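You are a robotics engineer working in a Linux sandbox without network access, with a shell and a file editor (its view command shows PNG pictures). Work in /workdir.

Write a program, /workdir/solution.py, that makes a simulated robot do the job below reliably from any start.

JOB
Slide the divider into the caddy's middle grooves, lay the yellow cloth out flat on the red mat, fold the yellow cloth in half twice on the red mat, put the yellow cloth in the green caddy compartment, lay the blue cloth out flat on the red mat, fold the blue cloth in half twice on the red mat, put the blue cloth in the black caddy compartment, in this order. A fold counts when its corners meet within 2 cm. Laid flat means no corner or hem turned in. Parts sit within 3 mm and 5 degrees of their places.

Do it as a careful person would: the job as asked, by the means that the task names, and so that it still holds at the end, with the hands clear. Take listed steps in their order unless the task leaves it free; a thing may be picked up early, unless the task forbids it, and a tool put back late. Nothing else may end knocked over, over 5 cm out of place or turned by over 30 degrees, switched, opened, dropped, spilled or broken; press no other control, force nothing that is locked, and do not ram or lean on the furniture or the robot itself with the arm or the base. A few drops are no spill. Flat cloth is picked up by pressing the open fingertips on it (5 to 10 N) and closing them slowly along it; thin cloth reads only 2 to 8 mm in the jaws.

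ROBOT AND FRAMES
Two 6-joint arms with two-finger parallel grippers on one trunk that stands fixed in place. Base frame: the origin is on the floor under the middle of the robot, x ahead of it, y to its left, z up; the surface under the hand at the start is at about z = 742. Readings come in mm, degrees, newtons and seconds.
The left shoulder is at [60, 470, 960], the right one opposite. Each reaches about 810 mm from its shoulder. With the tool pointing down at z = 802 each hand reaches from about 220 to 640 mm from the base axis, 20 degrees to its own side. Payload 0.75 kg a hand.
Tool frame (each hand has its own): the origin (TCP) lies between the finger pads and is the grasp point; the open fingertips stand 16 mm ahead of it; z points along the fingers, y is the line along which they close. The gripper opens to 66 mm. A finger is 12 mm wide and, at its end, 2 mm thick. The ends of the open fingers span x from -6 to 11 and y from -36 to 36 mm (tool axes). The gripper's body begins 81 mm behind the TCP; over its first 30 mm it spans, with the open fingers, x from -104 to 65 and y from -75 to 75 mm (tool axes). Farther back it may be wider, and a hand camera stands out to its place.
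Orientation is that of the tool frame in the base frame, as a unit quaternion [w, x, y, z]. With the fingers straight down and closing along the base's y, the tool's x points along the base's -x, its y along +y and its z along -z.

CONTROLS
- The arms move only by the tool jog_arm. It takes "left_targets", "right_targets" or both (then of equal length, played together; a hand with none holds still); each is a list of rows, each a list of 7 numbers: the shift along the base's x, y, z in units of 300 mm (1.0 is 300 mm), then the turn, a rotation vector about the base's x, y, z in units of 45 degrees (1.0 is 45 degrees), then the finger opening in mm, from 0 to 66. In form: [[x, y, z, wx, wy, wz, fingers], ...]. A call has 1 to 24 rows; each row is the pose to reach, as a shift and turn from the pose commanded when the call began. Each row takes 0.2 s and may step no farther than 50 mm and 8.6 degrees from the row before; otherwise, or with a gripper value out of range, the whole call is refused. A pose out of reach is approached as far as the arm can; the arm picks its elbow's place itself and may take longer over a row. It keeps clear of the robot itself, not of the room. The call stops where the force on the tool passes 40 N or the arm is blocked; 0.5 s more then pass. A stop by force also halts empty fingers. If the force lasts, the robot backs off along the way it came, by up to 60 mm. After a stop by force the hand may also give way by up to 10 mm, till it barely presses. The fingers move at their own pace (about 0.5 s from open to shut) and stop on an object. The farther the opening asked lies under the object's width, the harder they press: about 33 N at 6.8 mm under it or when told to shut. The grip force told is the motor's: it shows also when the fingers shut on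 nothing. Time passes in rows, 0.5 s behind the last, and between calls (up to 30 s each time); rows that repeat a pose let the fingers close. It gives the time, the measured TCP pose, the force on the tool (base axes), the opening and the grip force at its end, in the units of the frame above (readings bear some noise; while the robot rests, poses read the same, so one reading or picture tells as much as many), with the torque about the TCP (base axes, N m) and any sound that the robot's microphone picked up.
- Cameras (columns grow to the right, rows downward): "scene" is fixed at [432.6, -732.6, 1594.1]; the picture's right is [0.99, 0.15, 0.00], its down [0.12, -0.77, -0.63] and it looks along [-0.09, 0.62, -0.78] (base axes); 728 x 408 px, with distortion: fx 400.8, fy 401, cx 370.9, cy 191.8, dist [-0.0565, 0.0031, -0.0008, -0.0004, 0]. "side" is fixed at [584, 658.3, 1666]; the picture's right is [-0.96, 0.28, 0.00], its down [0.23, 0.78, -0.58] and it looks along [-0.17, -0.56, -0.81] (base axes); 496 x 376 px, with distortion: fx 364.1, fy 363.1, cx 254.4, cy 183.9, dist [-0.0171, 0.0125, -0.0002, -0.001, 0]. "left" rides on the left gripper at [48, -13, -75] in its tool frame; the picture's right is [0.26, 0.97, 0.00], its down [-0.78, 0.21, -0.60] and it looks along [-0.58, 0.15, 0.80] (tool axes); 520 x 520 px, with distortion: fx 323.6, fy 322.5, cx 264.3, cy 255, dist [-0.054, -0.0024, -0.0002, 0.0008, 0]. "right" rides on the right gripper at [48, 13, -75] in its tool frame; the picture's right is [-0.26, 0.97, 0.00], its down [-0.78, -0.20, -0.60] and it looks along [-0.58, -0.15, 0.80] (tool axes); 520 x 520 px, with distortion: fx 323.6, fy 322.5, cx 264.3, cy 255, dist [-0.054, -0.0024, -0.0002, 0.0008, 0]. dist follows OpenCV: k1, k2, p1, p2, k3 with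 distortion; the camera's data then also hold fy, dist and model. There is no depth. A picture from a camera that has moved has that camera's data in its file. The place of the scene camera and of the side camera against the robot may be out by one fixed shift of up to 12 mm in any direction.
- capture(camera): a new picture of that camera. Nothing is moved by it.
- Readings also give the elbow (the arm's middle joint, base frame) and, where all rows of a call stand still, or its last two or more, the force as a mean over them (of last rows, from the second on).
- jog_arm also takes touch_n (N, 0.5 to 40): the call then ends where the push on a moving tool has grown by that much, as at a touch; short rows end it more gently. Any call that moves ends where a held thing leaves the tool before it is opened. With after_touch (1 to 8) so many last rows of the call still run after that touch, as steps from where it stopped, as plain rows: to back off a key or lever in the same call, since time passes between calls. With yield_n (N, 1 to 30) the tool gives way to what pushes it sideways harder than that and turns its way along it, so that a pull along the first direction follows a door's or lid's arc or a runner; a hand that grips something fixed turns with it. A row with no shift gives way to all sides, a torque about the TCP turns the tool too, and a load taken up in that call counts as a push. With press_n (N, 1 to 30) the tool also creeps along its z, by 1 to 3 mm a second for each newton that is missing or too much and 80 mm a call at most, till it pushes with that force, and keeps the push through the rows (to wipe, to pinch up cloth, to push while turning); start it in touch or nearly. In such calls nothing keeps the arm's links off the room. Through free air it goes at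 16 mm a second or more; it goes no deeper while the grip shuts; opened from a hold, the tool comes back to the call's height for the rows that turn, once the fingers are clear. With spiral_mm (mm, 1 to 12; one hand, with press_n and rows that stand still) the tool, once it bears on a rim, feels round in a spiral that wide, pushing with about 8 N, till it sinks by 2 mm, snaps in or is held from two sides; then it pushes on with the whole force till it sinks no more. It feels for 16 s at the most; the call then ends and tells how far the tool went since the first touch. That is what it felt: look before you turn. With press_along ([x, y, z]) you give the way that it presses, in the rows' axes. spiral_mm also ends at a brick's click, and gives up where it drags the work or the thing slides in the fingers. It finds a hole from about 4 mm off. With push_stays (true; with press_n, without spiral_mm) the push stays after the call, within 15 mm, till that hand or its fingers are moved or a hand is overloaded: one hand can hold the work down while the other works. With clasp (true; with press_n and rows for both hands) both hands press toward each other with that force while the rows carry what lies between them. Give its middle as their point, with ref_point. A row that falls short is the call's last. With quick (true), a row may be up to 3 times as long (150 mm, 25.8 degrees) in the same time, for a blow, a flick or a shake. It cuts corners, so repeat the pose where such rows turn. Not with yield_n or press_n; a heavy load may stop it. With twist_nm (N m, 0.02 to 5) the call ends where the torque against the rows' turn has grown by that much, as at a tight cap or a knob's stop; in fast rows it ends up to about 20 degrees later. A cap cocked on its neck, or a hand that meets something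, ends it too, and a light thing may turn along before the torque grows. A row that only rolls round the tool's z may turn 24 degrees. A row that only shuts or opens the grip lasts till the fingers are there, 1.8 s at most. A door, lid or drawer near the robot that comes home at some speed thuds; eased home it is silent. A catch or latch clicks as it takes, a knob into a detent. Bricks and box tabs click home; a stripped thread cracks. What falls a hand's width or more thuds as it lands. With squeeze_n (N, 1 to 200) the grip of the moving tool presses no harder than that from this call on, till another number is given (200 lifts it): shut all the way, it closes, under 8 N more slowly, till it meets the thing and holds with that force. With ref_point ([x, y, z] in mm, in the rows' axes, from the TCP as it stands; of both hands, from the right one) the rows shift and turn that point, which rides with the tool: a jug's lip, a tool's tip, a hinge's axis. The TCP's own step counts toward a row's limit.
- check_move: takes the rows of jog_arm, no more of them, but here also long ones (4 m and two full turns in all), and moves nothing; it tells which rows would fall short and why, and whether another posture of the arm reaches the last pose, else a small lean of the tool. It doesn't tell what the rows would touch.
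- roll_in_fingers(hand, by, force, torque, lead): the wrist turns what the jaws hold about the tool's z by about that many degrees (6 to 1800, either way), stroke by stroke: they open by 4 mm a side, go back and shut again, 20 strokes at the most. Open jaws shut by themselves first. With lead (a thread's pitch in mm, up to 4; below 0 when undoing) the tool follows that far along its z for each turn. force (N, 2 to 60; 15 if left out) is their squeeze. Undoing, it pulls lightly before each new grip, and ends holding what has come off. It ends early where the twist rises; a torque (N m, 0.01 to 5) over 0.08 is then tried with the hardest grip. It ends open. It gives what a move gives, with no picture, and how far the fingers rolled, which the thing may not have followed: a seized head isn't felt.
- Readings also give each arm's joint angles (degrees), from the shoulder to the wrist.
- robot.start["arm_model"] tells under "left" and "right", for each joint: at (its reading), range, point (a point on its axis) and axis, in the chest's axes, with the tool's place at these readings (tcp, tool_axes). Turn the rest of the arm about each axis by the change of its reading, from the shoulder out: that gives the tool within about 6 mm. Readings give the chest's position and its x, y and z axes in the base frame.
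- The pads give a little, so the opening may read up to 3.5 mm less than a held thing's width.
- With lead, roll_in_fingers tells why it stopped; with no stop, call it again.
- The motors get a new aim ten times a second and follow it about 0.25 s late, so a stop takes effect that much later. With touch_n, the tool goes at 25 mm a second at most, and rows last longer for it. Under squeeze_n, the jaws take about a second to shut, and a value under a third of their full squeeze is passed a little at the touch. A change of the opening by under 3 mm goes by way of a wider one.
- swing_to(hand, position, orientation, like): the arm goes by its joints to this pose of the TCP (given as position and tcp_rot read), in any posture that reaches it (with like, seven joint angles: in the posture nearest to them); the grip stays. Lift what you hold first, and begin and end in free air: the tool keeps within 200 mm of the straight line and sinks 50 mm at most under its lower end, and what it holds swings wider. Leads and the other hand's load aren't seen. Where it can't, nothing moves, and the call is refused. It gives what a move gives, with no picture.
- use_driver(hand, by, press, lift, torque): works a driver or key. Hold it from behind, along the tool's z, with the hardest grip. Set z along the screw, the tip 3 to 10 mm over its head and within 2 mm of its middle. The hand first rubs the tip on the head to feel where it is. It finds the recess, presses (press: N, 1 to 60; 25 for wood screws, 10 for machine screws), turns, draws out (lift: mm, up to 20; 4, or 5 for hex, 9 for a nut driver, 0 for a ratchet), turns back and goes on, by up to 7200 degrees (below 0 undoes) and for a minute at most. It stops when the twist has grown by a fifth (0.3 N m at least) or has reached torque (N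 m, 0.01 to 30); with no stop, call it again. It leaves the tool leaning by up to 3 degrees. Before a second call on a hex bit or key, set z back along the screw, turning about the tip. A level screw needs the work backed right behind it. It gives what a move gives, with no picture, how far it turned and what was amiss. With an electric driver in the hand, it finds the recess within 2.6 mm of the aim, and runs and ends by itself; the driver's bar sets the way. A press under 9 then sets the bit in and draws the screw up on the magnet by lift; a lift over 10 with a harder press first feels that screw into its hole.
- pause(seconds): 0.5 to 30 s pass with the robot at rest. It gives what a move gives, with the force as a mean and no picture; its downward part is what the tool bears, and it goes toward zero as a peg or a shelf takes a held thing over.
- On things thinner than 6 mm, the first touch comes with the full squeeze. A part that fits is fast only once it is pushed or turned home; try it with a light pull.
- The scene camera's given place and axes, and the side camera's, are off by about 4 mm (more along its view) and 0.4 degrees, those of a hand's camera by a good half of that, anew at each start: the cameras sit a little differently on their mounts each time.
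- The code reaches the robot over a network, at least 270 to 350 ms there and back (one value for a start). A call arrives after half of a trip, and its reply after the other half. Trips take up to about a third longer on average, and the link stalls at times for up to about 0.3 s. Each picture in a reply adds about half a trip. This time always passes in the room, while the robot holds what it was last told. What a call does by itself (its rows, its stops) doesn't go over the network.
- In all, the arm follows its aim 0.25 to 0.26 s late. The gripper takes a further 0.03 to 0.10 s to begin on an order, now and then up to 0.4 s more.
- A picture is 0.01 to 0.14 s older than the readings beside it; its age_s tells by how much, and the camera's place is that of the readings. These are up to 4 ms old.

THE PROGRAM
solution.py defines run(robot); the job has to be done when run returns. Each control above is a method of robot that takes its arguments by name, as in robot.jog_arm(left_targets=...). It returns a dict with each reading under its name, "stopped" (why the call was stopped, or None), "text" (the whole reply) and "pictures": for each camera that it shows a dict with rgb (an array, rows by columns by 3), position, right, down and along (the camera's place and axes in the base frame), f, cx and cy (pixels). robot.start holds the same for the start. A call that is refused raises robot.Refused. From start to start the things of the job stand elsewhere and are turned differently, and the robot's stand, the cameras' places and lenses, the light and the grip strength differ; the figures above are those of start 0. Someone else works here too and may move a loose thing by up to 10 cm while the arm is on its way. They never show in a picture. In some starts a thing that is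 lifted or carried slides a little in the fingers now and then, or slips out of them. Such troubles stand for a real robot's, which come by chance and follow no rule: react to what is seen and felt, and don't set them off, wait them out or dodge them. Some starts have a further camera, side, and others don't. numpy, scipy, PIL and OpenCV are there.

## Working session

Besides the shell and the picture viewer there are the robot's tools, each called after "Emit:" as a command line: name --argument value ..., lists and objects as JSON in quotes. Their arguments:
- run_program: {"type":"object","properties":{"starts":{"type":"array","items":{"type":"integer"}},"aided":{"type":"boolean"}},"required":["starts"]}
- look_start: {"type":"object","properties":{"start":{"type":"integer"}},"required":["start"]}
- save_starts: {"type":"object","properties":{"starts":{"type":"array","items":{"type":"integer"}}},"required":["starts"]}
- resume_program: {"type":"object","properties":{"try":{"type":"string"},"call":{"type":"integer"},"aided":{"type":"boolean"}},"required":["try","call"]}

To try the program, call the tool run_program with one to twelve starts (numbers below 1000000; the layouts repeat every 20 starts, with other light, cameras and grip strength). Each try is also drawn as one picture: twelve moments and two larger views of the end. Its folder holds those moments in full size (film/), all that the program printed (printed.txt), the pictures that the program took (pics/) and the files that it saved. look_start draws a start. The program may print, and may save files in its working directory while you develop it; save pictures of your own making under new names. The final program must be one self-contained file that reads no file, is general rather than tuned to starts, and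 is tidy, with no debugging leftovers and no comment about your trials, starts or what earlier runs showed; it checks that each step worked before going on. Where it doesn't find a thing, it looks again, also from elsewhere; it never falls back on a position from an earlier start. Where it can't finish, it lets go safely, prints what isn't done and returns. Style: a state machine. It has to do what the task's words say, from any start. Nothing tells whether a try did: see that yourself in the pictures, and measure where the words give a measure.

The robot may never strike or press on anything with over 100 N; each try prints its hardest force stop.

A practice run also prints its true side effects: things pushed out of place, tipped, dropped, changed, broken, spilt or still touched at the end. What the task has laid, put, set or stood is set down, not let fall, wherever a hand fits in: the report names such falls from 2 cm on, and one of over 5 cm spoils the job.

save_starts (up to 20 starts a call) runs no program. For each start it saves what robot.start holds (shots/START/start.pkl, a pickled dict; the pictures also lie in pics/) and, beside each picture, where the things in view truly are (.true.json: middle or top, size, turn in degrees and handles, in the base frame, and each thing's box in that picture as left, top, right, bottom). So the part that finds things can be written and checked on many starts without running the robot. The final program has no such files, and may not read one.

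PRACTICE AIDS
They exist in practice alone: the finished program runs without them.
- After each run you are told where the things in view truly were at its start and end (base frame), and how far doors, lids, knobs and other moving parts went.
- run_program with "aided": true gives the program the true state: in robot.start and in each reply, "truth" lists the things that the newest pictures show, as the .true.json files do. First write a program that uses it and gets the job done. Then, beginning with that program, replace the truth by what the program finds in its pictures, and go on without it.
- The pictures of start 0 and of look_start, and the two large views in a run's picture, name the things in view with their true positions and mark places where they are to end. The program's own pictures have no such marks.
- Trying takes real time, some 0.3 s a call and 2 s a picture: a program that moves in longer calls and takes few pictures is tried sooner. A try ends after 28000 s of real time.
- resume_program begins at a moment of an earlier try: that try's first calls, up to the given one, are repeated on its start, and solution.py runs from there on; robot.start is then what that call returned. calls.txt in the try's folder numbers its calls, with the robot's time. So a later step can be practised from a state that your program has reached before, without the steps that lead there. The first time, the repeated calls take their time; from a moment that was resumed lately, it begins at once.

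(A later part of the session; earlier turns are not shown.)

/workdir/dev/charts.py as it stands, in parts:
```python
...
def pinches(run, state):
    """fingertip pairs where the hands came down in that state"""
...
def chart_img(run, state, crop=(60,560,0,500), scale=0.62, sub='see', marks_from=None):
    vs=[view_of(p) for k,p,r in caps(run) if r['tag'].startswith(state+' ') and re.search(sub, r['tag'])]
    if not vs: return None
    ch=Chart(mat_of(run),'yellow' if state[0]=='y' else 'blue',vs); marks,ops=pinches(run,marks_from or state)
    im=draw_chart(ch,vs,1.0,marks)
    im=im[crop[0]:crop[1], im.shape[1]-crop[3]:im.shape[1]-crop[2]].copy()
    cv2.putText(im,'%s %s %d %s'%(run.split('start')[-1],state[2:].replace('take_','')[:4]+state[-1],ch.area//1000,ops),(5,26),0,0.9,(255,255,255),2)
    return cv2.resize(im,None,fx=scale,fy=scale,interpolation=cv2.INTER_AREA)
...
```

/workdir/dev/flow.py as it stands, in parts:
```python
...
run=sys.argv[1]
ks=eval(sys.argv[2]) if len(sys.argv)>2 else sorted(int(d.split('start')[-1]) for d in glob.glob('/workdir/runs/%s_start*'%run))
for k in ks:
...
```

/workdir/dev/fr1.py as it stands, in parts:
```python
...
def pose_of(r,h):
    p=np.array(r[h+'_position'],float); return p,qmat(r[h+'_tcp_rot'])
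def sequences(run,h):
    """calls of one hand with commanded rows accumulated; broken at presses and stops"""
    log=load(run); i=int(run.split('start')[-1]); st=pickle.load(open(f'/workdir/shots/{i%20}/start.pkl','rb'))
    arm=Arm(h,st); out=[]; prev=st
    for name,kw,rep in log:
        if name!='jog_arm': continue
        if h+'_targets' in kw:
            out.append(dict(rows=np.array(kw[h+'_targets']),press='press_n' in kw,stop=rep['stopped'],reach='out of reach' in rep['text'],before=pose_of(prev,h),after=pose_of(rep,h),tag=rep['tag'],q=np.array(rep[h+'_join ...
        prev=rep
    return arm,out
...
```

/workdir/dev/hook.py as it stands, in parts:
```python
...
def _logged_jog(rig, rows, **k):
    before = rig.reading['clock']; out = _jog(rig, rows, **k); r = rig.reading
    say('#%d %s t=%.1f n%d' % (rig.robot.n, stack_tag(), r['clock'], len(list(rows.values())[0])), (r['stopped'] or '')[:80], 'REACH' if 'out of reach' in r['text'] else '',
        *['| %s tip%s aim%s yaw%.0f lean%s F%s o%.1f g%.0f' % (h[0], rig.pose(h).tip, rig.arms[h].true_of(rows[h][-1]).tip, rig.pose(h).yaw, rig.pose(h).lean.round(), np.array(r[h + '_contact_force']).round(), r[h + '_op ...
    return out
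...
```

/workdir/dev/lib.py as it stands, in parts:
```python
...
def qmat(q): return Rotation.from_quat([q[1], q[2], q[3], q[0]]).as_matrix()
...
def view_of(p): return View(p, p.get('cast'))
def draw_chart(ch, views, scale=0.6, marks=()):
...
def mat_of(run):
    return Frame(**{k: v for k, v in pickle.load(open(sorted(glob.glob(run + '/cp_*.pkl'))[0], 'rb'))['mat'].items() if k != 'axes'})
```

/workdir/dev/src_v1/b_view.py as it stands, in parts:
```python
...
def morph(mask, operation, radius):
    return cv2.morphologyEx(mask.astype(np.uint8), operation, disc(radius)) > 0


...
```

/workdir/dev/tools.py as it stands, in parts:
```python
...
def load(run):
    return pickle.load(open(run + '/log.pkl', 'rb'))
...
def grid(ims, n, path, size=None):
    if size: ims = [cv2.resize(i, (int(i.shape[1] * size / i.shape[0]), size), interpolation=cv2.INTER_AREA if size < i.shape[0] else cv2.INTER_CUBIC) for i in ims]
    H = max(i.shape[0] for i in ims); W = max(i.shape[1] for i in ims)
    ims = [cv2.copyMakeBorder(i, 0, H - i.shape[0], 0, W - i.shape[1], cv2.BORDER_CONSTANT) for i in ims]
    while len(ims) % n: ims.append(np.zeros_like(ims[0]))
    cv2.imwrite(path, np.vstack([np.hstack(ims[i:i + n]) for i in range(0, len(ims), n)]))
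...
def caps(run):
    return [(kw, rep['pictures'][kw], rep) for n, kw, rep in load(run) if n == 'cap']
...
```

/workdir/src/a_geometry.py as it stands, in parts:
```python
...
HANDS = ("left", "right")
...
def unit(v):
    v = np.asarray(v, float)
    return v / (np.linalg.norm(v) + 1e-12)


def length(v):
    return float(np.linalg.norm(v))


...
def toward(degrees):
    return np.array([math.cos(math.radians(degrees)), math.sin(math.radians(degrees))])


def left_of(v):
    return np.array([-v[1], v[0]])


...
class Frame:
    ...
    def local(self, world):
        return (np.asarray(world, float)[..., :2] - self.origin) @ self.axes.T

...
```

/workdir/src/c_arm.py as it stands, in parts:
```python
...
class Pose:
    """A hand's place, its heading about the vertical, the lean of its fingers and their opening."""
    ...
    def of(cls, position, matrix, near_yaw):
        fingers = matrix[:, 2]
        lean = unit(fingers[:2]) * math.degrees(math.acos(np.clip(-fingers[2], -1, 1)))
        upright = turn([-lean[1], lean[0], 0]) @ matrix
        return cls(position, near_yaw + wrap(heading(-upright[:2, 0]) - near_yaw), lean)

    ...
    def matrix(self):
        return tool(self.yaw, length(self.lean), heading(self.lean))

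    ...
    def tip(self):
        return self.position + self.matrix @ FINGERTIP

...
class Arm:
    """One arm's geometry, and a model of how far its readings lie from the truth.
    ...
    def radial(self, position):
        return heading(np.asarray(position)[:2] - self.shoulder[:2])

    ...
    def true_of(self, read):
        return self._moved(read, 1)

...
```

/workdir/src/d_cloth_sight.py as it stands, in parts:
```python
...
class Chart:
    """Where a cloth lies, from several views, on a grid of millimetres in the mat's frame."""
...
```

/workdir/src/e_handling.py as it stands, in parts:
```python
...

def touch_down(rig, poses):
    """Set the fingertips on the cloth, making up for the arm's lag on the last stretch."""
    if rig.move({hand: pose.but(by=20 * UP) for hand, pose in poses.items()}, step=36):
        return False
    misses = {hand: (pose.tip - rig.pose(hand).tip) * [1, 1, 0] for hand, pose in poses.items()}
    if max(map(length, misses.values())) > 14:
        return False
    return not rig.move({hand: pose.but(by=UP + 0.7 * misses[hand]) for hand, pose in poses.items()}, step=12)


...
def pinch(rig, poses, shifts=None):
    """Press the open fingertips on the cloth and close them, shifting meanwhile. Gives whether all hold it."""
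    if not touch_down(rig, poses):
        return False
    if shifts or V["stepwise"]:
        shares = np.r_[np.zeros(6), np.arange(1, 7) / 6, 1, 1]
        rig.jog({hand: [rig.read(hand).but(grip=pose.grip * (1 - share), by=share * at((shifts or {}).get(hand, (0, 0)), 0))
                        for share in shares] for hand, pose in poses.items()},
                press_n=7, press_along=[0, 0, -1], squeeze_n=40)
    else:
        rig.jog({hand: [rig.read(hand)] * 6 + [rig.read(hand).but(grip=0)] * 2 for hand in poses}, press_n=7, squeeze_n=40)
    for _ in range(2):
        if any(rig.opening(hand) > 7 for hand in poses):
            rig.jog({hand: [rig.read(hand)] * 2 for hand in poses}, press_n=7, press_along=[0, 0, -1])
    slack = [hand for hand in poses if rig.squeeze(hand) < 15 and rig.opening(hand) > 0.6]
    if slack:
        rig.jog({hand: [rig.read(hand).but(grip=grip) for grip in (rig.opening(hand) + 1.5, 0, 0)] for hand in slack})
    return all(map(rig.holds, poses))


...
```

```bash
cd /workdir/dev; cat > pin1.py <<'E'
from lib import *
import sys,re
def arm_of(run,h):
    i=int(run.split('start')[-1]); st=pickle.load(open(f'/workdir/shots/{i%20}/start.pkl','rb'))
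    a=Arm(h,st); a.__dict__.update(pickle.load(open(run+'/cp_start.pkl','rb'))['arms'][h]); return a
def rp(r,h): return Pose.of(np.array(r[h+'_position'],float),qmat(r[h+'_tcp_rot']),0)
rows=[]
for run in sorted(glob.glob('/workdir/runs/01[123]_start*')):
    log=[l for l in load(run) if l[0]=='jog_arm']; arms={h:arm_of(run,h) for h in HANDS}
    for i,(n,kw,rep) in enumerate(log):
        if 'press_n' in kw and 'squeeze_n' in kw:
            for h in HANDS:
                if h+'_targets' not in kw: continue
                T=np.array(kw[h+'_targets'])
                if np.abs(T[-1,:3]).max()>0.01: continue
                j=i
                while j+1<len(log) and 'pinch' in log[j+1][2]['tag'] and 'unpinch' not in log[j+1][2]['tag'] and 'touch_down' not in log[j+1][2]['tag']: j+=1
                end=log[j][2]; a=arms[h]; b=a.true_of(rp(log[i-1][2],h)); c=a.true_of(rp(rep,h))
                y=b.matrix[:,1]; rad=toward(a.radial(b.tip)); sg=np.sign(y[:2]@rad)
                d=c.tip-b.tip
                rows.append((run[-11:].replace('_start','_').strip('/s'),rep['tag'].split()[0],h[0],end[h+'_opening']>0.6,T[0,6],np.degrees(y[2])*sg,np.degrees(c.matrix[2,1])*sg,abs(y[:2]@rad),length(b.lean),d[:2]@y[:2]*sg,d[:2]@unit(b.lean) if length(b.lean)>3 else 0,b.tip[2],c.tip[2],rep[h+'_opening'],rep[h+'_contact_force'][2]-log[i-1][2][h+'_contact_force'][2],length(b.tip[:2]-a.shoulder[:2])))
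print(len(rows),sum(r[3] for r in rows))
print('run state hand ok open tilt0 tilt1 radial lean dy dlean z0 z1 o dF reach')
for r in rows:
    if not r[3]: print(r[0],r[1],r[2],'%.0f t%.1f %.1f rad%.1f l%.0f dy%.0f dl%.0f z%.0f %.0f o%.1f F%.0f R%.0f'%r[4:])
A=np.array([r[3:] for r in rows],float)
for name,col,bins in (('tilt1',3,[-9,-3,-2,-1,0,1,2,3,9]),('rad',4,[0,.3,.6,.85,1.1]),('lean',5,[0,3,8,12,16,20,25,50]),('z0',8,[700,744,746,748,750,755,800]),('z1',9,[700,742,743,744,745,746,748,800]),('R',12,[0,350,450,550,600,650,800]),('open',1,[0,45,50,55,70])):
    print(name,[ '%g:%d/%d'%(lo,A[(A[:,col]>=lo)&(A[:,col]<hi),0].sum(),((A[:,col]>=lo)&(A[:,col]<hi)).sum()) for lo,hi in zip(bins,bins[1:])])
E
python3 pin1.py
```

```text
355 303
run state hand ok open tilt0 tilt1 radial lean dy dlean z0 z1 o dF reach
011_1 b:smooth1 r 48 t-0.6 -0.1 rad1.0 l1 dy2 dl0 z743 743 o6.8 F1 R448
011_1 b:smooth2 r 48 t-0.8 -0.1 rad1.0 l1 dy3 dl0 z743 743 o0.0 F2 R457
011_1 b:smooth3 r 48 t-0.7 -0.4 rad1.0 l1 dy4 dl0 z743 743 o0.2 F8 R450
011_2 y:take_neighbour3 r 48 t-0.2 0.4 rad0.6 l18 dy5 dl4 z747 746 o0.6 F3 R626
011_3 y:take_tail1 r 48 t0.1 0.5 rad0.1 l29 dy6 dl4 z748 748 o0.0 F2 R688
011_3 y:take_neighbour1 l 48 t1.1 1.6 rad1.0 l22 dy2 dl0 z745 745 o0.0 F2 R597
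011_4 b:take_neighbour1 l 48 t-0.4 0.0 rad1.0 l0 dy4 dl0 z744 744 o1.8 F1 R485
011_4 b:take_tail2 l 52 t0.2 0.7 rad0.5 l0 dy5 dl0 z745 745 o0.2 F4 R586
011_5 y:smooth1 r 48 t-0.8 -0.0 rad1.0 l1 dy4 dl0 z743 743 o0.0 F2 R460
011_6 y:fold_twice1 l 48 t0.1 -0.2 rad0.6 l17 dy-5 dl4 z744 744 o0.0 F7 R517
011_7 b:smooth1 r 48 t-0.1 -0.3 rad0.3 l0 dy-4 dl0 z744 744 o0.3 F7 R471
011_7 b:turn2 r 48 t-0.8 -0.0 rad0.6 l1 dy6 dl0 z744 744 o0.0 F-1 R423
011_9 y:smooth1 r 48 t-0.5 -0.3 rad1.0 l1 dy4 dl0 z744 744 o0.1 F-1 R449
012_5 y:take_neighbour2 r 48 t-0.3 0.3 rad0.6 l12 dy3 dl5 z745 745 o0.3 F4 R597
012_5 y:take_neighbour2 r 48 t2.4 2.5 rad0.5 l8 dy-7 dl4 z745 744 o0.3 F5 R587
012_8 y:take_neighbour1 l 48 t0.2 0.5 rad0.7 l9 dy0 dl3 z744 744 o2.1 F4 R594
012_9 y:smooth2 l 48 t-0.8 -0.2 rad0.7 l1 dy5 dl0 z744 744 o0.2 F2 R432
012_9 y:fold_once1 l 48 t-0.6 0.2 rad0.8 l1 dy6 dl0 z744 744 o0.1 F3 R524
012_9 y:fold_once1 r 48 t-0.2 -0.0 rad0.7 l0 dy3 dl0 z744 744 o1.5 F5 R506
012_9 y:fold_once1 r 48 t-1.7 -1.3 rad0.7 l2 dy5 dl0 z749 744 o0.0 F5 R508
012_9 y:fold_once1 r 48 t3.3 3.1 rad0.7 l3 dy-7 dl-6 z758 744 o0.0 F5 R508
013_0 y:take_neighbour2 r 48 t-0.1 0.7 rad0.6 l32 dy5 dl3 z748 748 o0.0 F-0 R656
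013_0 y:take_neighbour2 r 48 t2.8 2.9 rad0.6 l31 dy-3 dl5 z748 747 o0.1 F4 R651
013_0 y:take_neighbour2 r 48 t-1.2 -0.8 rad0.6 l34 dy9 dl-0 z748 748 o0.0 F6 R655
013_1 b:take_tail1 r 48 t0.3 0.5 rad0.5 l20 dy-5 dl6 z745 745 o0.0 F0 R650
013_1 b:take_tail1 r 48 t-2.5 -2.3 rad0.5 l19 dy8 dl-1 z746 745 o0.0 F5 R647
013_1 b:take_tail1 r 48 t1.5 1.6 rad0.6 l21 dy-2 dl3 z746 745 o6.8 F1 R650
013_1 b:take_tail2 r 48 t0.3 0.2 rad0.5 l18 dy-4 dl4 z745 745 o0.2 F5 R645
013_1 b:take_tail2 r 48 t-2.7 -1.6 rad0.5 l16 dy11 dl-0 z746 745 o0.0 F3 R640
013_1 b:take_tail2 r 48 t2.1 2.3 rad0.5 l19 dy-3 dl5 z746 745 o0.0 F2 R644
013_1 b:take_tail3 r 48 t-0.2 0.2 rad0.6 l19 dy2 dl4 z745 745 o0.1 F3 R646
013_1 b:take_tail3 r 48 t-2.2 -2.1 rad0.5 l17 dy7 dl1 z746 745 o0.0 F1 R641
013_1 b:take_tail3 r 48 t2.6 2.4 rad0.5 l18 dy-7 dl4 z746 745 o0.0 F5 R644
013_5 b:take_tail1 r 52 t0.3 0.3 rad0.5 l14 dy-4 dl5 z746 745 o0.0 F2 R609
013_5 b:take_tail1 r 52 t-2.7 -2.3 rad0.5 l14 dy10 dl-1 z746 745 o0.0 F2 R605
013_6 y:take_tail1 r 52 t0.0 0.1 rad0.2 l15 dy-6 dl7 z743 743 o0.1 F4 R631
013_6 y:take_tail1 r 52 t-2.6 -2.4 rad0.2 l16 dy11 dl0 z745 743 o0.0 F5 R627
013_6 y:take_tail1 r 52 t2.0 2.1 rad0.2 l15 dy-7 dl4 z744 743 o0.0 F3 R627
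013_7 b:take_tail1 r 52 t-0.3 -0.2 rad0.5 l13 dy-1 dl5 z746 746 o0.1 F1 R624
013_7 b:take_tail1 r 52 t-2.9 -2.3 rad0.6 l18 dy9 dl-3 z747 746 o0.0 F4 R628
013_7 b:take_tail1 r 52 t2.0 1.9 rad0.6 l18 dy-3 dl5 z747 746 o0.0 F0 R632
013_7 b:take_tail2 r 52 t-0.1 0.2 rad0.6 l18 dy0 dl3 z746 746 o0.0 F4 R634
013_7 b:take_tail2 r 52 t-3.0 -2.5 rad0.6 l16 dy8 dl-4 z747 746 o0.2 F1 R626
013_7 b:take_tail2 r 52 t2.2 1.7 rad0.6 l15 dy-8 dl5 z747 746 o0.1 F3 R626
013_7 b:take_tail3 r 52 t0.4 0.2 rad0.5 l15 dy-3 dl4 z746 746 o0.0 F4 R629
013_7 b:take_tail3 r 52 t-2.9 -2.3 rad0.6 l14 dy10 dl-5 z747 746 o0.1 F3 R620
013_7 b:take_tail3 r 52 t1.9 1.5 rad0.6 l16 dy-6 dl5 z747 746 o0.0 F3 R626
013_8 y:take_neighbour1 l 48 t0.0 1.0 rad0.8 l15 dy4 dl4 z745 745 o0.0 F3 R609
013_8 y:take_neighbour1 l 48 t2.6 3.1 rad0.7 l11 dy-2 dl6 z745 744 o0.0 F1 R598
013_8 y:take_neighbour1 l 48 t-2.1 -0.9 rad0.7 l16 dy8 dl-1 z746 745 o0.3 F1 R609
013_8 y:take_neighbour2 l 48 t1.0 1.9 rad0.8 l19 dy0 dl9 z746 745 o0.1 F5 R622
013_8 y:take_neighbour2 l 48 t2.4 3.0 rad0.8 l24 dy2 dl3 z747 746 o0.1 F2 R621
tilt1 ['-9:0/0', '-3:1/8', '-2:0/2', '-1:83/96', '0:205/221', '1:10/16', '2:4/9', '3:0/3']
rad ['0:22/27', '0.3:63/83', '0.6:150/170', '0.85:68/75']
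lean ['0:227/240', '3:13/14', '8:3/7', '12:11/22', '16:19/35', '20:8/11', '25:21/25']
z0 ['700:125/131', '744:125/151', '746:41/56', '748:9/13', '750:2/2', '755:1/2']
z1 ['700:41/41', '742:41/44', '743:102/112', '744:61/74', '745:21/38', '746:29/38', '748:8/8']
R ['0:6/6', '350:57/62', '450:128/137', '550:60/66', '600:38/66', '650:14/18']
open ['0:1/1', '45:201/238', '50:33/48', '55:68/68']
```

```bash
cd /workdir/dev; sed -i 's/abs(y\[:2\]@rad),length(b.lean),/abs(y[:2]@rad),b.lean@toward(b.yaw),/' pin1.py; cat >> pin1.py <<'E'
print()
for r in sorted(rows,key=lambda r:r[8]):
    if abs(r[8])>6 and (r[3] or r[8]<0): print('OK' if r[3] else '--',r[0],r[1],r[2],'%.0f t%.1f %.1f rad%.1f l%.0f dy%.0f dl%.0f z%.0f %.0f o%.1f F%.0f R%.0f'%r[4:])
E
python3 pin1.py | tail -n +62 | cut -c1-100
```

```text
OK 011_2 y:take_any2 r 66 t0.2 0.5 rad0.6 l-34 dy-1 dl11 z751 747 o1.6 F7 R661
OK 012_8 y:fold_twice1 l 48 t0.0 0.8 rad0.7 l-33 dy2 dl5 z747 747 o1.6 F6 R551
OK 013_9 b:fold_twice1 l 48 t-0.3 0.1 rad0.6 l-30 dy3 dl2 z747 746 o2.2 F9 R516
OK 013_11 b:fold_twice1 l 48 t-0.4 0.2 rad0.6 l-30 dy4 dl4 z747 747 o1.6 F4 R534
OK 013_3 b:fold_twice1 l 48 t-0.1 0.2 rad0.6 l-27 dy2 dl2 z746 746 o1.9 F7 R518
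OK 013_4 y:fold_twice1 l 48 t-0.1 0.2 rad0.6 l-27 dy1 dl3 z747 747 o2.5 F7 R537
-- 011_3 y:take_neighbour1 l 48 t1.1 1.6 rad1.0 l-22 dy2 dl0 z745 745 o0.0 F2 R597
OK 012_2 y:fold_twice1 l 48 t0.3 0.4 rad0.6 l-21 dy-2 dl5 z746 746 o1.9 F6 R554
OK 012_2 y:fold_twice1 r 48 t0.1 0.7 rad0.8 l-21 dy4 dl3 z747 746 o2.4 F6 R601
OK 012_6 y:fold_twice1 l 48 t0.2 0.5 rad0.6 l-19 dy0 dl5 z745 744 o3.1 F6 R535
OK 012_10 b:fold_twice1 r 48 t0.5 0.6 rad0.8 l-19 dy4 dl1 z745 745 o2.2 F6 R558
OK 012_6 y:fold_twice1 r 48 t-0.3 -0.2 rad0.7 l-19 dy3 dl0 z745 744 o2.2 F6 R579
OK 012_10 b:fold_twice1 l 48 t0.0 -0.2 rad0.5 l-19 dy0 dl3 z744 744 o2.1 F6 R513
OK 012_3 y:fold_twice1 r 48 t0.4 -0.1 rad0.8 l-18 dy-1 dl1 z747 745 o2.4 F9 R552
OK 012_3 y:fold_twice1 l 48 t-0.1 0.1 rad0.4 l-18 dy2 dl2 z745 745 o3.0 F6 R515
-- 011_6 y:fold_twice1 l 48 t0.1 -0.2 rad0.6 l-17 dy-5 dl4 z744 744 o0.0 F7 R517
OK 011_11 y:fold_twice1 l 62 t0.2 0.1 rad0.6 l-17 dy-1 dl2 z746 746 o8.7 F3 R519
OK 011_6 y:fold_twice1 r 48 t0.2 0.5 rad0.8 l-17 dy3 dl1 z744 743 o2.6 F6 R580
OK 011_11 y:fold_twice1 r 62 t-0.2 0.5 rad0.8 l-16 dy3 dl4 z745 745 o1.9 F4 R602
OK 011_6 y:take_neighbour2 l 48 t1.4 2.2 rad1.0 l-7 dy4 dl1 z746 744 o1.7 F7 R606
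OK 011_7 b:take_neighbour1 l 48 t-0.3 0.3 rad0.7 l7 dy4 dl3 z745 745 o2.2 F2 R587
OK 012_6 y:take_tail1 r 52 t-0.3 0.9 rad0.9 l7 dy7 dl-1 z742 742 o3.8 F4 R589
OK 012_8 y:take_tail1 r 48 t-0.2 -0.4 rad0.0 l7 dy-2 dl2 z744 743 o3.8 F5 R591
OK 011_4 b:take_any3 r 66 t0.2 0.9 rad0.8 l7 dy0 dl7 z745 744 o2.3 F6 R603
OK 011_6 y:take_neighbour1 l 48 t-0.3 0.9 rad0.8 l8 dy3 dl6 z744 744 o0.9 F7 R613
OK 012_5 y:take_neighbour2 r 48 t-1.1 -0.6 rad1.0 l10 dy3 dl1 z744 744 o2.4 F5 R572
OK 012_5 y:take_tail1 r 52 t0.2 0.8 rad0.4 l11 dy3 dl4 z746 745 o3.8 F8 R602
OK 011_5 y:take_neighbour1 l 48 t-0.3 0.5 rad0.7 l11 dy3 dl7 z745 745 o2.5 F7 R603
OK 012_3 y:take_tail1 r 52 t0.1 0.5 rad0.2 l13 dy2 dl5 z746 746 o1.0 F4 R635
OK 011_2 y:take_tail2 l 52 t0.0 0.2 rad0.1 l13 dy3 dl3 z746 746 o3.2 F1 R614
OK 012_10 b:take_tail1 r 52 t-0.3 -0.2 rad0.7 l14 dy-0 dl6 z745 745 o1.9 F2 R624
OK 012_6 y:take_neighbour1 l 48 t-0.0 0.7 rad0.8 l14 dy2 dl10 z745 744 o2.1 F7 R625
OK 013_11 b:take_any1 l 66 t0.1 0.7 rad0.4 l14 dy3 dl6 z744 743 o2.9 F5 R612
OK 013_10 y:take_tail1 r 48 t0.5 0.6 rad0.1 l14 dy5 dl3 z745 745 o3.0 F4 R636
OK 012_4 b:take_tail6 r 52 t0.1 -0.0 rad0.4 l15 dy-6 dl7 z745 745 o5.4 F3 R627
OK 012_4 b:take_tail5 l 52 t-0.2 -0.0 rad0.3 l15 dy4 dl3 z746 747 o2.2 F3 R636
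OK 011_2 y:take_neighbour2 r 48 t0.1 0.5 rad0.5 l15 dy-0 dl7 z747 746 o1.6 F5 R625
OK 012_3 y:take_tail3 r 52 t-0.0 -0.2 rad0.1 l15 dy-9 dl6 z747 747 o6.4 F5 R650
OK 013_11 b:take_tail1 r 52 t0.4 0.0 rad0.2 l16 dy-9 dl4 z746 745 o5.8 F3 R620
OK 013_5 b:take_tail1 r 52 t1.7 2.1 rad0.5 l16 dy1 dl5 z746 745 o1.6 F1 R610
OK 011_8 y:take_tail1 r 52 t0.1 0.4 rad1.0 l16 dy2 dl4 z745 745 o6.8 F5 R586
OK 011_4 b:take_tail1 r 52 t0.6 1.3 rad0.6 l17 dy1 dl6 z746 746 o3.1 F3 R632
OK 011_2 y:take_neighbour1 l 48 t0.1 0.7 rad0.8 l17 dy1 dl9 z747 746 o1.8 F6 R610
OK 011_2 y:take_neighbour4 r 48 t0.2 0.5 rad0.6 l17 dy2 dl7 z746 746 o2.6 F6 R626
OK 011_4 b:take_any2 r 66 t-0.1 -0.1 rad0.3 l18 dy-2 dl6 z745 745 o3.0 F2 R643
OK 012_3 y:take_tail4 l 48 t0.1 0.1 rad0.7 l19 dy2 dl3 z746 746 o2.4 F2 R631
OK 011_4 b:take_neighbour3 r 48 t-0.2 0.1 rad0.4 l19 dy-4 dl7 z746 747 o4.7 F2 R640
OK 011_0 y:take_tail1 r 52 t-0.3 -0.1 rad0.1 l20 dy4 dl6 z747 746 o1.9 F6 R643
OK 013_5 b:take_neighbour2 r 48 t-0.2 0.2 rad0.6 l20 dy2 dl5 z746 746 o1.9 F2 R617
OK 012_7 b:take_tail1 r 52 t0.1 -0.1 rad0.6 l21 dy-1 dl4 z747 747 o1.7 F2 R642
OK 013_8 y:take_neighbour2 l 48 t-0.7 -0.0 rad0.7 l22 dy5 dl1 z746 746 o5.7 F6 R622
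OK 012_0 y:take_tail1 r 48 t-0.2 0.1 rad0.3 l22 dy4 dl4 z746 746 o2.0 F2 R647
OK 013_0 y:take_any2 r 66 t0.0 0.2 rad0.3 l23 dy5 dl3 z747 746 o2.5 F5 R647
OK 011_9 y:take_neighbour4 r 48 t-0.3 0.3 rad0.7 l24 dy-0 dl9 z748 747 o2.5 F3 R640
OK 011_9 y:take_tail3 r 48 t0.1 0.1 rad0.9 l25 dy0 dl3 z748 748 o1.7 F5 R615
OK 011_7 b:take_tail1 r 48 t-0.2 -0.2 rad0.5 l25 dy3 dl3 z747 747 o3.2 F6 R654
OK 012_11 y:take_tail1 r 48 t0.8 1.7 rad0.9 l26 dy5 dl7 z747 747 o2.1 F7 R615
OK 011_7 b:take_tail2 l 48 t-0.1 -0.0 rad0.2 l26 dy1 dl4 z748 748 o2.0 F5 R658
OK 012_1 b:take_any2 r 66 t0.1 0.5 rad0.2 l27 dy7 dl8 z749 747 o2.3 F7 R680
OK 012_4 b:take_tail1 r 48 t0.2 0.7 rad0.4 l27 dy7 dl3 z747 748 o2.8 F4 R668
OK 012_2 y:take_tail1 r 52 t0.1 0.3 rad0.2 l29 dy3 dl6 z750 749 o1.8 F7 R671
OK 013_0 y:take_tail1 r 52 t0.3 0.3 rad0.5 l29 dy-2 dl5 z747 747 o2.3 F4 R658
OK 012_7 b:take_any2 r 66 t0.0 0.3 rad0.2 l31 dy8 dl8 z748 748 o1.9 F2 R682
OK 012_1 b:take_tail1 r 48 t0.2 0.5 rad0.7 l33 dy-1 dl6 z747 747 o3.1 F1 R668
OK 011_3 y:take_neighbour4 l 48 t0.2 0.2 rad0.5 l35 dy-3 dl7 z748 748 o2.2 F6 R672
OK 011_9 y:take_tail1 r 48 t0.1 0.9 rad0.6 l35 dy9 dl5 z750 749 o2.7 F6 R668
OK 013_6 y:take_tail4 r 48 t0.5 0.3 rad0.8 l35 dy1 dl4 z746 746 o2.0 F5 R632
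OK 011_1 b:take_any2 r 66 t0.2 0.7 rad0.8 l36 dy5 dl3 z747 747 o2.8 F5 R655
OK 012_10 b:fold_twice1 r 62 t0.2 1.3 rad0.8 l37 dy4 dl8 z749 748 o2.2 F5 R653
OK 012_9 y:take_tail1 r 52 t-0.1 0.5 rad0.3 l39 dy1 dl9 z750 749 o2.3 F3 R699
OK 012_6 y:fold_twice1 r 48 t1.3 1.6 rad0.8 l50 dy1 dl4 z764 749 o1.7 F8 R649
```

```bash
cd /workdir/dev; cat charts.py | head -40; python3 charts.py 013 "[5,6,10,0]" "take_tail,take_neighbour" 8 0.3 2>&1 | tail -3; python3 -c "
import cv2; print(cv2.imread('/workdir/pics/o.png').shape)"
```

```text
import sys; sys.path.insert(0,'/workdir/dev')
from lib import *
import re
def pinches(run, state):
    """fingertip pairs where the hands came down in that state"""
    out=[]; lines=[l for l in open(run+'/trace.txt') if (' '+state+' ') in l and 'pinch' in l]
    for l in lines[1:2]:
        for m in re.finditer(r'\| (\w) tip\[([^\]]*)\] aim\S*.*? yaw(-?\d+).*? o([\d.]+)', l):
            tip=np.array(m.group(2).split(),float)[:2]; d=toward(float(m.group(3))+90)*float(m.group(4))/2
            out+= [tip+d, tip-d]
    ops=re.findall(r' o([\d.]+) g(\d+)', lines[-1]) if lines else []
    return out, ' '.join('%s/%s'%o for o in ops)
def chart_img(run, state, crop=(60,560,0,500), scale=0.62, sub='see', marks_from=None):
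    vs=[view_of(p) for k,p,r in caps(run) if r['tag'].startswith(state+' ') and re.search(sub, r['tag'])]
    if not vs: return None
    ch=Chart(mat_of(run),'yellow' if state[0]=='y' else 'blue',vs); marks,ops=pinches(run,marks_from or state)
    im=draw_chart(ch,vs,1.0,marks)
    im=im[crop[0]:crop[1], im.shape[1]-crop[3]:im.shape[1]-crop[2]].copy()
    cv2.putText(im,'%s %s %d %s'%(run.split('start')[-1],state[2:].replace('take_','')[:4]+state[-1],ch.area//1000,ops),(5,26),0,0.9,(255,255,255),2)
    return cv2.resize(im,None,fx=scale,fy=scale,interpolation=cv2.INTER_AREA)
def states(run): return [l.split()[1] for l in open(run+'/trace.txt') if l.startswith('==')]
if __name__=='__main__':
    ims=[]
    for k in eval(sys.argv[2]):
        run='/workdir/runs/%s_start%d'%(sys.argv[1],k)
        for st in states(run):
            if any(re.search(t,st) for t in sys.argv[3].split(',')):
                im=chart_img(run,st,scale=float(sys.argv[5]) if len(sys.argv)>5 else 0.62)
                if im is not None: ims.append(im)
    grid(ims,int(sys.argv[4]),'/workdir/pics/o.png')
(450, 1200, 3)
```

View /workdir/pics/o.png

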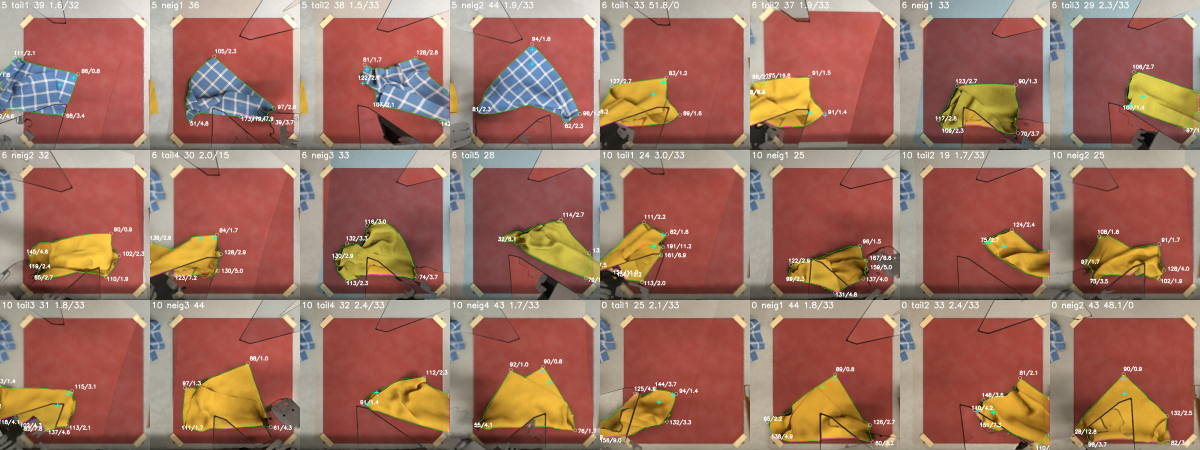

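```bash
cd /workdir/dev; python3 - <<'E'
from charts import *
ims=[]
for k in range(12):
    run='/workdir/runs/013_start%d'%k; c='yb'[k%2]
    vs=[view_of(p) for kk,p,r in caps(run) if r['tag'].startswith(c+':inspect1')][2:]+[view_of(p) for kk,p,r in caps(run) if r['tag'].startswith(c+':take_any1')][:1]
    ch=Chart(mat_of(run),'yellow' if c=='y' else 'blue',vs); marks,ops=pinches(run,c+':take_any1')
    im=draw_chart(ch,vs,1.0,marks); m=ch.HIGH-1-ch.mat.local(ch.middle)
    im=cv2.getRectSubPix(im,(250,250),(float(m[1]),float(m[0]))); cv2.putText(im,str(k),(5,26),0,0.9,(0,255,0),2)
    ims.append(cv2.resize(im,(300,300)))
    im=chart_img(run,c+':take_tail1',crop=(60,560,100,600),scale=0.6); ims.append(im)
grid(ims,6,'/workdir/pics/o.png')
E
```

```text
(no output)
```

View /workdir/pics/o.png

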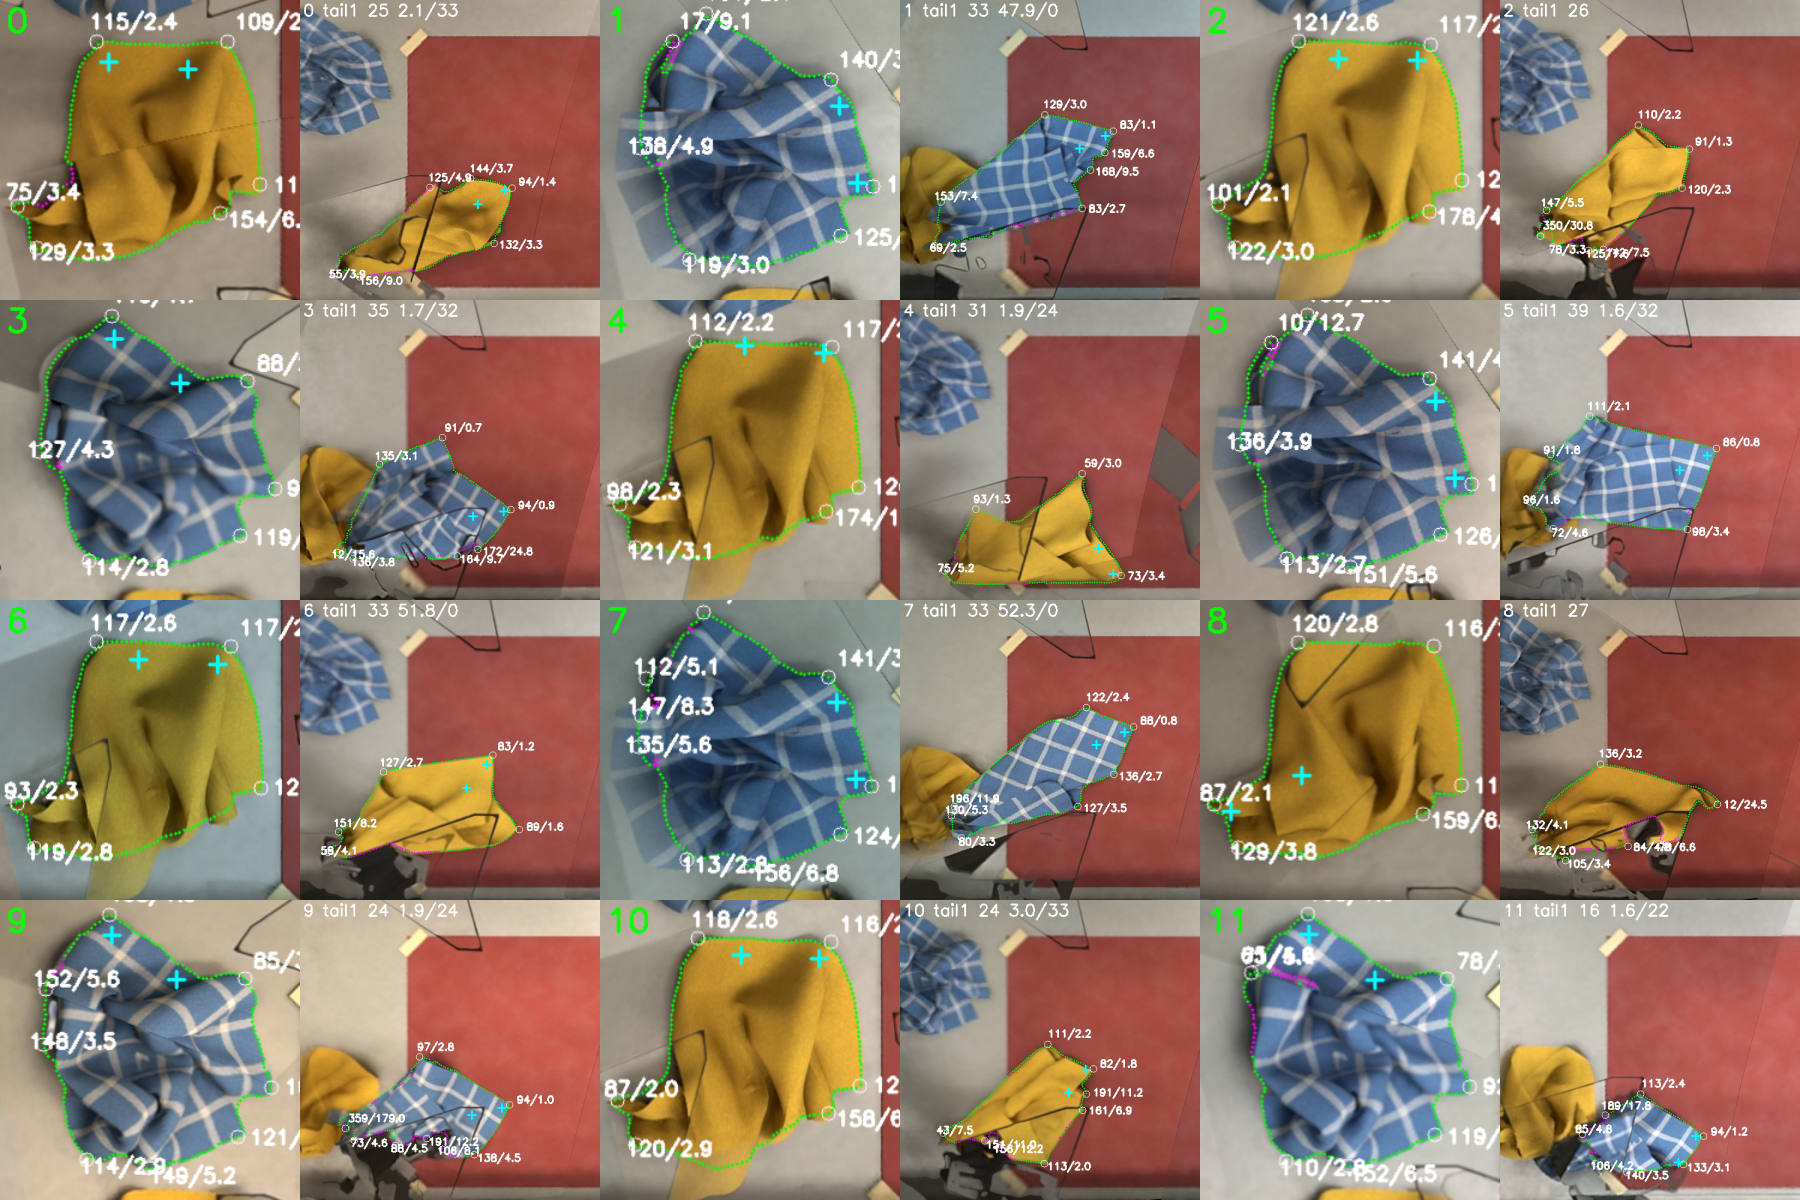

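```bash
cd /workdir/dev; cat > pin2.py <<'E'
from lib import *
import sys,re
def arm_of(run,h):
    i=int(run.split('start')[-1]); st=pickle.load(open(f'/workdir/shots/{i%20}/start.pkl','rb'))
    a=Arm(h,st); a.__dict__.update(pickle.load(open(run+'/cp_start.pkl','rb'))['arms'][h]); return a
def rp(r,h): return Pose.of(np.array(r[h+'_position'],float),qmat(r[h+'_tcp_rot']),0)
for run in sorted(glob.glob('/workdir/runs/%s_start*'%sys.argv[1])):
    log=[l for l in load(run) if l[0]=='jog_arm']; arms={h:arm_of(run,h) for h in HANDS}
    for i,(n,kw,rep) in enumerate(log):
        if 'press_n' in kw and 'squeeze_n' in kw:
            for h in HANDS:
                if h+'_targets' not in kw: continue
                T=np.array(kw[h+'_targets'])
                if np.abs(T[-1,:3]).max()<0.01: continue
                j=i
                while j+1<len(log) and 'pinch' in log[j+1][2]['tag'].split()[-1] and 'unpinch' not in log[j+1][2]['tag'] and 'touch_down' not in log[j+1][2]['tag']: j+=1
                end=log[j][2]; a=arms[h]; b=a.true_of(rp(log[i-1][2],h)); c=a.true_of(rp(rep,h))
                w=unit(T[-1,:2]); y=b.matrix[:,1]; sg=np.sign(y[:2]@w); d=c.tip-b.tip
                print(run[-11:].replace('_start','_').strip('/s'),rep['tag'].split()[0],h[0],'open%.0f shift%.0f got%.0f side%.0f tilt%.1f>%.1f lean%.0f z%.1f>%.1f o%.1f>%.1f g%.0f'%(T[0,6],length(T[-1,:2])*300,d[:2]@w,d[:2]@left_of(w),np.degrees(y[2])*sg,np.degrees(c.matrix[2,1])*sg,b.lean@toward(b.yaw),b.tip[2],c.tip[2],rep[h+'_opening'],end[h+'_opening'],rep[h+'_gripper_force']))
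E
python3 pin2.py '01[23]'; sed -n 1,109p e10.py | grep -n "edge_pinch\|plough" | head
```

```text
012_0 y:fold_twice1 r open48 shift27 got14 side-8 tilt3.8>3.2 lean0 z744.8>743.3 o1.9>1.9 g33
012_10 b:fold_twice1 r open48 shift27 got14 side-8 tilt3.9>3.3 lean-0 z744.0>743.4 o1.6>1.6 g33
012_2 y:fold_twice1 r open48 shift27 got9 side-12 tilt5.9>5.9 lean25 z749.2>747.1 o2.2>2.2 g31
012_3 y:fold_twice1 r open48 shift27 got17 side-5 tilt1.2>0.9 lean0 z745.2>744.7 o7.2>7.2 g4
012_3 y:fold_twice1 r open48 shift27 got15 side-9 tilt3.5>3.1 lean19 z746.2>746.2 o2.4>2.4 g18
012_5 y:fold_twice1 r open48 shift27 got16 side-10 tilt3.8>3.7 lean-0 z744.7>744.1 o1.8>1.8 g12
012_8 y:fold_twice1 r open48 shift27 got18 side-6 tilt1.5>1.2 lean-0 z743.4>743.3 o2.2>2.2 g21
012_8 y:fold_twice1 r open48 shift27 got21 side-5 tilt3.6>3.4 lean29 z747.6>747.2 o1.9>1.9 g10
012_8 y:fold_twice1 r open44 shift25 got15 side-11 tilt3.8>3.4 lean8 z745.1>744.7 o1.8>1.8 g5
013_11 b:fold_twice1 r open45 shift27 got14 side-10 tilt5.4>5.0 lean11 z746.0>745.4 o0.2>0.2 g3
013_11 b:fold_twice1 r open45 shift27 got12 side-11 tilt5.8>5.6 lean12 z761.7>745.5 o6.3>0.0 g5
013_11 b:fold_twice1 r open45 shift27 got19 side-15 tilt5.2>5.7 lean11 z755.5>744.7 o2.0>1.9 g10
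013_11 b:stow1 r open43 shift25 got14 side8 tilt6.8>6.6 lean-0 z745.1>744.1 o2.3>2.3 g28
013_3 b:fold_twice1 r open45 shift27 got18 side-6 tilt7.9>7.8 lean-0 z745.5>743.6 o0.0>0.0 g4
013_3 b:fold_twice1 r open45 shift27 got23 side-2 tilt9.0>9.0 lean1 z759.4>744.0 o0.2>0.2 g5
013_3 b:fold_twice1 r open45 shift27 got23 side-5 tilt8.4>8.7 lean1 z751.3>743.9 o0.0>0.0 g10
013_4 y:fold_twice1 r open45 shift27 got16 side-12 tilt7.8>7.6 lean4 z745.7>743.4 o8.6>1.3 g3
013_4 y:stow1 r open43 shift25 got9 side7 tilt6.9>6.8 lean-0 z746.5>744.3 o4.0>1.9 g2
013_9 b:fold_twice1 r open45 shift27 got17 side-10 tilt5.2>5.3 lean-0 z745.4>744.7 o7.5>1.6 g8
013_9 b:stow1 r open43 shift25 got14 side7 tilt6.7>6.4 lean0 z745.6>744.6 o1.9>1.9 g33
```

```bash
cd /workdir/dev; grep -E "take_tail[12] " ../runs/013_start2/trace.txt | cut -c1-200; grep -E "take_tail1 " ../runs/013_start8/trace.txt | cut -c1-200;  python3 - <<'E'
from charts import *
run='/workdir/runs/013_start2'
cs=[(k,p,r) for k,p,r in caps(run) if r['tag'].startswith('y:take_tail1 ')]
vs=[view_of(p) for k,p,r in cs]; print([(k,r['tag']) for k,p,r in cs])
mat=mat_of(run); a=Chart(mat,'yellow',vs[:-1]); b=Chart(mat,'yellow',vs); print(a.area,b.area,(morph(a.mask, cv2.MORPH_ERODE, 15) & b.bare).sum())
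ims=[draw_chart(a,vs[:-1],0.7),draw_chart(b,vs,0.7)]+[p['rgb'][:,:,::-1] for k,p,r in cs if k=='right']
grid(ims,4,'/workdir/pics/o.png',400)
E
awk '/ r tip/{print}' ../runs/013_start11/trace.txt | python3 -c "
import sys,re
for l in sys.stdin:
    m=re.search(r'r tip\[([^\]]*)\]',l); t=list(map(float,m.group(1).split()))
    if t[1]<-60 and t[2]<850: print(l[:45],l[l.index('| r'):][:110].strip())
"; cat ../runs/013_start11/printed.txt | tail -5
```

```text
#36 y:take_tail1 see t=60.2 n8   | r tip[ 387.5  -66.6 1005.5] aim[ 388.9  -58.6 1009.9] yaw89 lean[3. 4.] F[-7. -8. -3.] o66.1 g0
#40 y:take_tail1 take t=64.7 n5   | r tip[377.   77.4 867.1] aim[377.1  78.7 868. ] yaw83 lean[ 3. 18.] F[-4. -7. -0.] o48.2 g0
== y:take_tail1 -> take_tail t=65 real=271 
#42 y:take_tail2 see t=68.0 n5   | r tip[390.  -50.6 997.3] aim[ 388.9  -58.6 1009.9] yaw90 lean[2. 4.] F[ 2.  2. -2.] o65.9 g0
#46 y:take_tail2 take t=72.4 n5   | r tip[378.7  71.6 883.2] aim[376.8  79.7 868. ] yaw83 lean[ 4. 18.] F[-6. -9.  0.] o48.0 g0
== y:take_tail2 -> take_tail t=72 real=317 
#36 y:take_tail1 see t=65.4 n8   | r tip[ 392.4  -71.1 1006.8] aim[ 396.2  -66.8 1009.5] yaw90 lean[3. 4.] F[-8. -9. -4.] o65.7 g0
#40 y:take_tail1 start_again.let_go.let_go t=70.6 n6   | l tip[281.5 278.6 817. ] aim[285.9 273.1 820.2] yaw9 lean[-0.  0.] F[-1.  0. -3.] o65.9 g0
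== y:take_tail1 -> inspect t=71 real=293 
[('right', 'y:take_tail1 see'), ('scene', 'y:take_tail1 see'), ('side', 'y:take_tail1 see'), ('right', 'y:take_tail1 take')]
26158 24670 2139
#47 b:take_tail1 lay t=95.5 n20   | l tip[283 | r tip[284.5 -60.2 754.7] aim[282.2 -52.5 752.8] yaw52 lean[ 1. -0.] F[ 5.  8. -4.] o1.6 g21
#60 b:take_neighbour1 lay t=127.0 n16   | l t | r tip[ 586.6 -107.5  752.4] aim[ 597.3 -103.8  754.5] yaw92 lean[17. 13.] F[-9. -6.  2.] o1.6 g21
#61 b:take_neighbour1 start_again.let_go.let_ | r tip[ 578.3 -119.5  805.9] aim[ 573.8 -117.9  817.7] yaw92 lean[17. 13.] F[12.  7. -2.] o66.1 g0
#68 b:smooth1 take.pinch.pinch.touch_down t=1 | r tip[ 366.9 -118.3  762.9] aim[ 369.3 -119.9  762.8] yaw93 lean[0. 0.] F[1. 1. 3.] o47.9 g0
#69 b:smooth1 take.pinch.pinch.touch_down t=1 | r tip[ 367.7 -122.8  743.4] aim[ 370.8 -120.8  743.8] yaw93 lean[-0. -0.] F[-6. -4.  5.] o47.9 g0
#70 b:smooth1 take.pinch.pinch t=149.1 n8   | | r tip[ 370.1 -121.5  743.3] aim[ 367.7 -122.8  743.4] yaw93 lean[-0. -0.] F[-2. -2. 10.] o2.1 g8
#71 b:smooth1 take.pinch.pinch t=151.4 n3   | | r tip[ 370.1 -121.2  743.4] aim[ 370.1 -121.5  743.3] yaw93 lean[-0. -0.] F[1. 0. 1.] o1.9 g28
#73 b:smooth1 lay t=160.8 n20   | l tip[282.8 | r tip[ 286.4 -119.5  756.3] aim[ 284.2 -114.8  752.8] yaw95 lean[ 0. -0.] F[ 4.  5. -4.] o1.8 g28
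#74 b:smooth1 let_go.let_go t=163.3 n6   | l  | r tip[ 285.1 -123.5  816.3] aim[ 286.2 -119.6  820.8] yaw95 lean[ 0. -1.] F[-1. -1. -3.] o59.8 g0
#78 b:unroll1 sweep t=171.2 n11   | l tip[508 | r tip[ 514.4 -107.1  815.2] aim[ 513.6 -101.   812.8] yaw60 lean[15.  9.] F[-2. -2.  2.] o2.8 g0
#79 b:unroll1 sweep.touch_down t=172.5 n2   | | r tip[ 513.7 -100.2  764.8] aim[ 513.6 -101.   762.8] yaw59 lean[15. 11.] F[1. 1. 2.] o2.8 g0
#80 b:unroll1 sweep.touch_down t=173.8 n2   | | r tip[ 510.7 -100.5  745.4] aim[ 513.4 -101.4  743.8] yaw60 lean[14. 10.] F[-10. -10.   8.] o3.1 g0
#81 b:unroll1 sweep t=176.7 n10   | l tip[569 | r tip[566.5 -99.1 745.2] aim[ 577.3 -116.1  745.2] yaw61 lean[14. 11.] F[-13.  -6.   7.] o3.2 g1
#82 b:unroll1 sweep t=178.0 n2   | l tip[574. | r tip[ 573.4 -117.4  789.4] aim[566.6 -99.4 815. ] yaw60 lean[13.  9.] F[ 0.  1. -3.] o2.8 g0
#86 b:fold_once1 pinch_crease t=185.1 n8   |  | r tip[ 436.9 -112.6  848.2] aim[ 440.1 -110.9  842.8] yaw90 lean[ 1. -0.] F[1. 2. 3.] o48.0 g0
#89 b:fold_once1 pinch_crease.pinch.pinch.tou | r tip[ 437.7 -109.7  760.3] aim[ 440.2 -111.   762.8] yaw90 lean[-0. -1.] F[-2. -1.  2.] o48.0 g0
#90 b:fold_once1 pinch_crease.pinch.pinch.tou | r tip[ 441.6 -110.   745.1] aim[ 441.9 -111.8  743.8] yaw89 lean[0. 0.] F[1. 1. 2.] o48.0 g0
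#91 b:fold_once1 pinch_crease.pinch.pinch t=1 | r tip[ 441.8 -108.5  743.5] aim[ 441.6 -110.   745.1] yaw89 lean[0. 1.] F[1. 1. 9.] o1.9 g28
#99 b:check_once1  t=222.2 n12   | r tip[292. | r tip[292.8 -86.1 792.8] aim[291.7 -84.8 784.8] yaw60 lean[ 1. -1.] F[2. 1. 2.] o64.1 g0
#101 b:check_once1  t=224.1 n2   | r tip[286. | r tip[286.6 -88.7 847.6] aim[291.6 -84.8 864.8] yaw60 lean[-1. -2.] F[-0. -1. -4.] o64.1 g0
#131 b:fold_twice1 lay t=286.6 n11   | l tip[ | r tip[345.9 -62.6 755.6] aim[345.2 -59.1 752.9] yaw-8 lean[15. 44.] F[ 4.  4. -6.] o1.9 g28
#134 b:fold_twice1 let_go.let_go t=290.2 n6   | r tip[ 323.9 -108.8  816.5] aim[ 325.3 -115.7  812.6] yaw-8 lean[15. 45.] F[ 3.  4. -4.] o21.8 g0
#141 b:check_twice1  t=306.9 n9   | r tip[ 49 | r tip[ 498.6 -104.3  789. ] aim[ 502.2 -109.4  784.8] yaw135 lean[1. 2.] F[3. 2. 2.] o65.5 g0
#143 b:check_twice1  t=308.8 n2   | r tip[ 49 | r tip[ 499.  -110.6  842.9] aim[ 502.2 -109.3  864.9] yaw136 lean[1. 1.] F[ 4.  3. -2.] o65.5 g0
#154 b:stow1  t=331.9 n16   | r tip[ 546.5 -3 | r tip[ 546.5 -311.1  769.9] aim[ 553.2 -310.   760.9] yaw2 lean[  1. -20.] F[-10.  -6.   1.] o2.3 g28
#156 b:stow1 let_go.let_go t=334.8 n6   | r t | r tip[ 545.1 -290.2  815. ] aim[ 545.6 -287.7  831. ] yaw1 lean[ -0. -22.] F[-1. -0. -3.] o26.3 g0
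blue True
```

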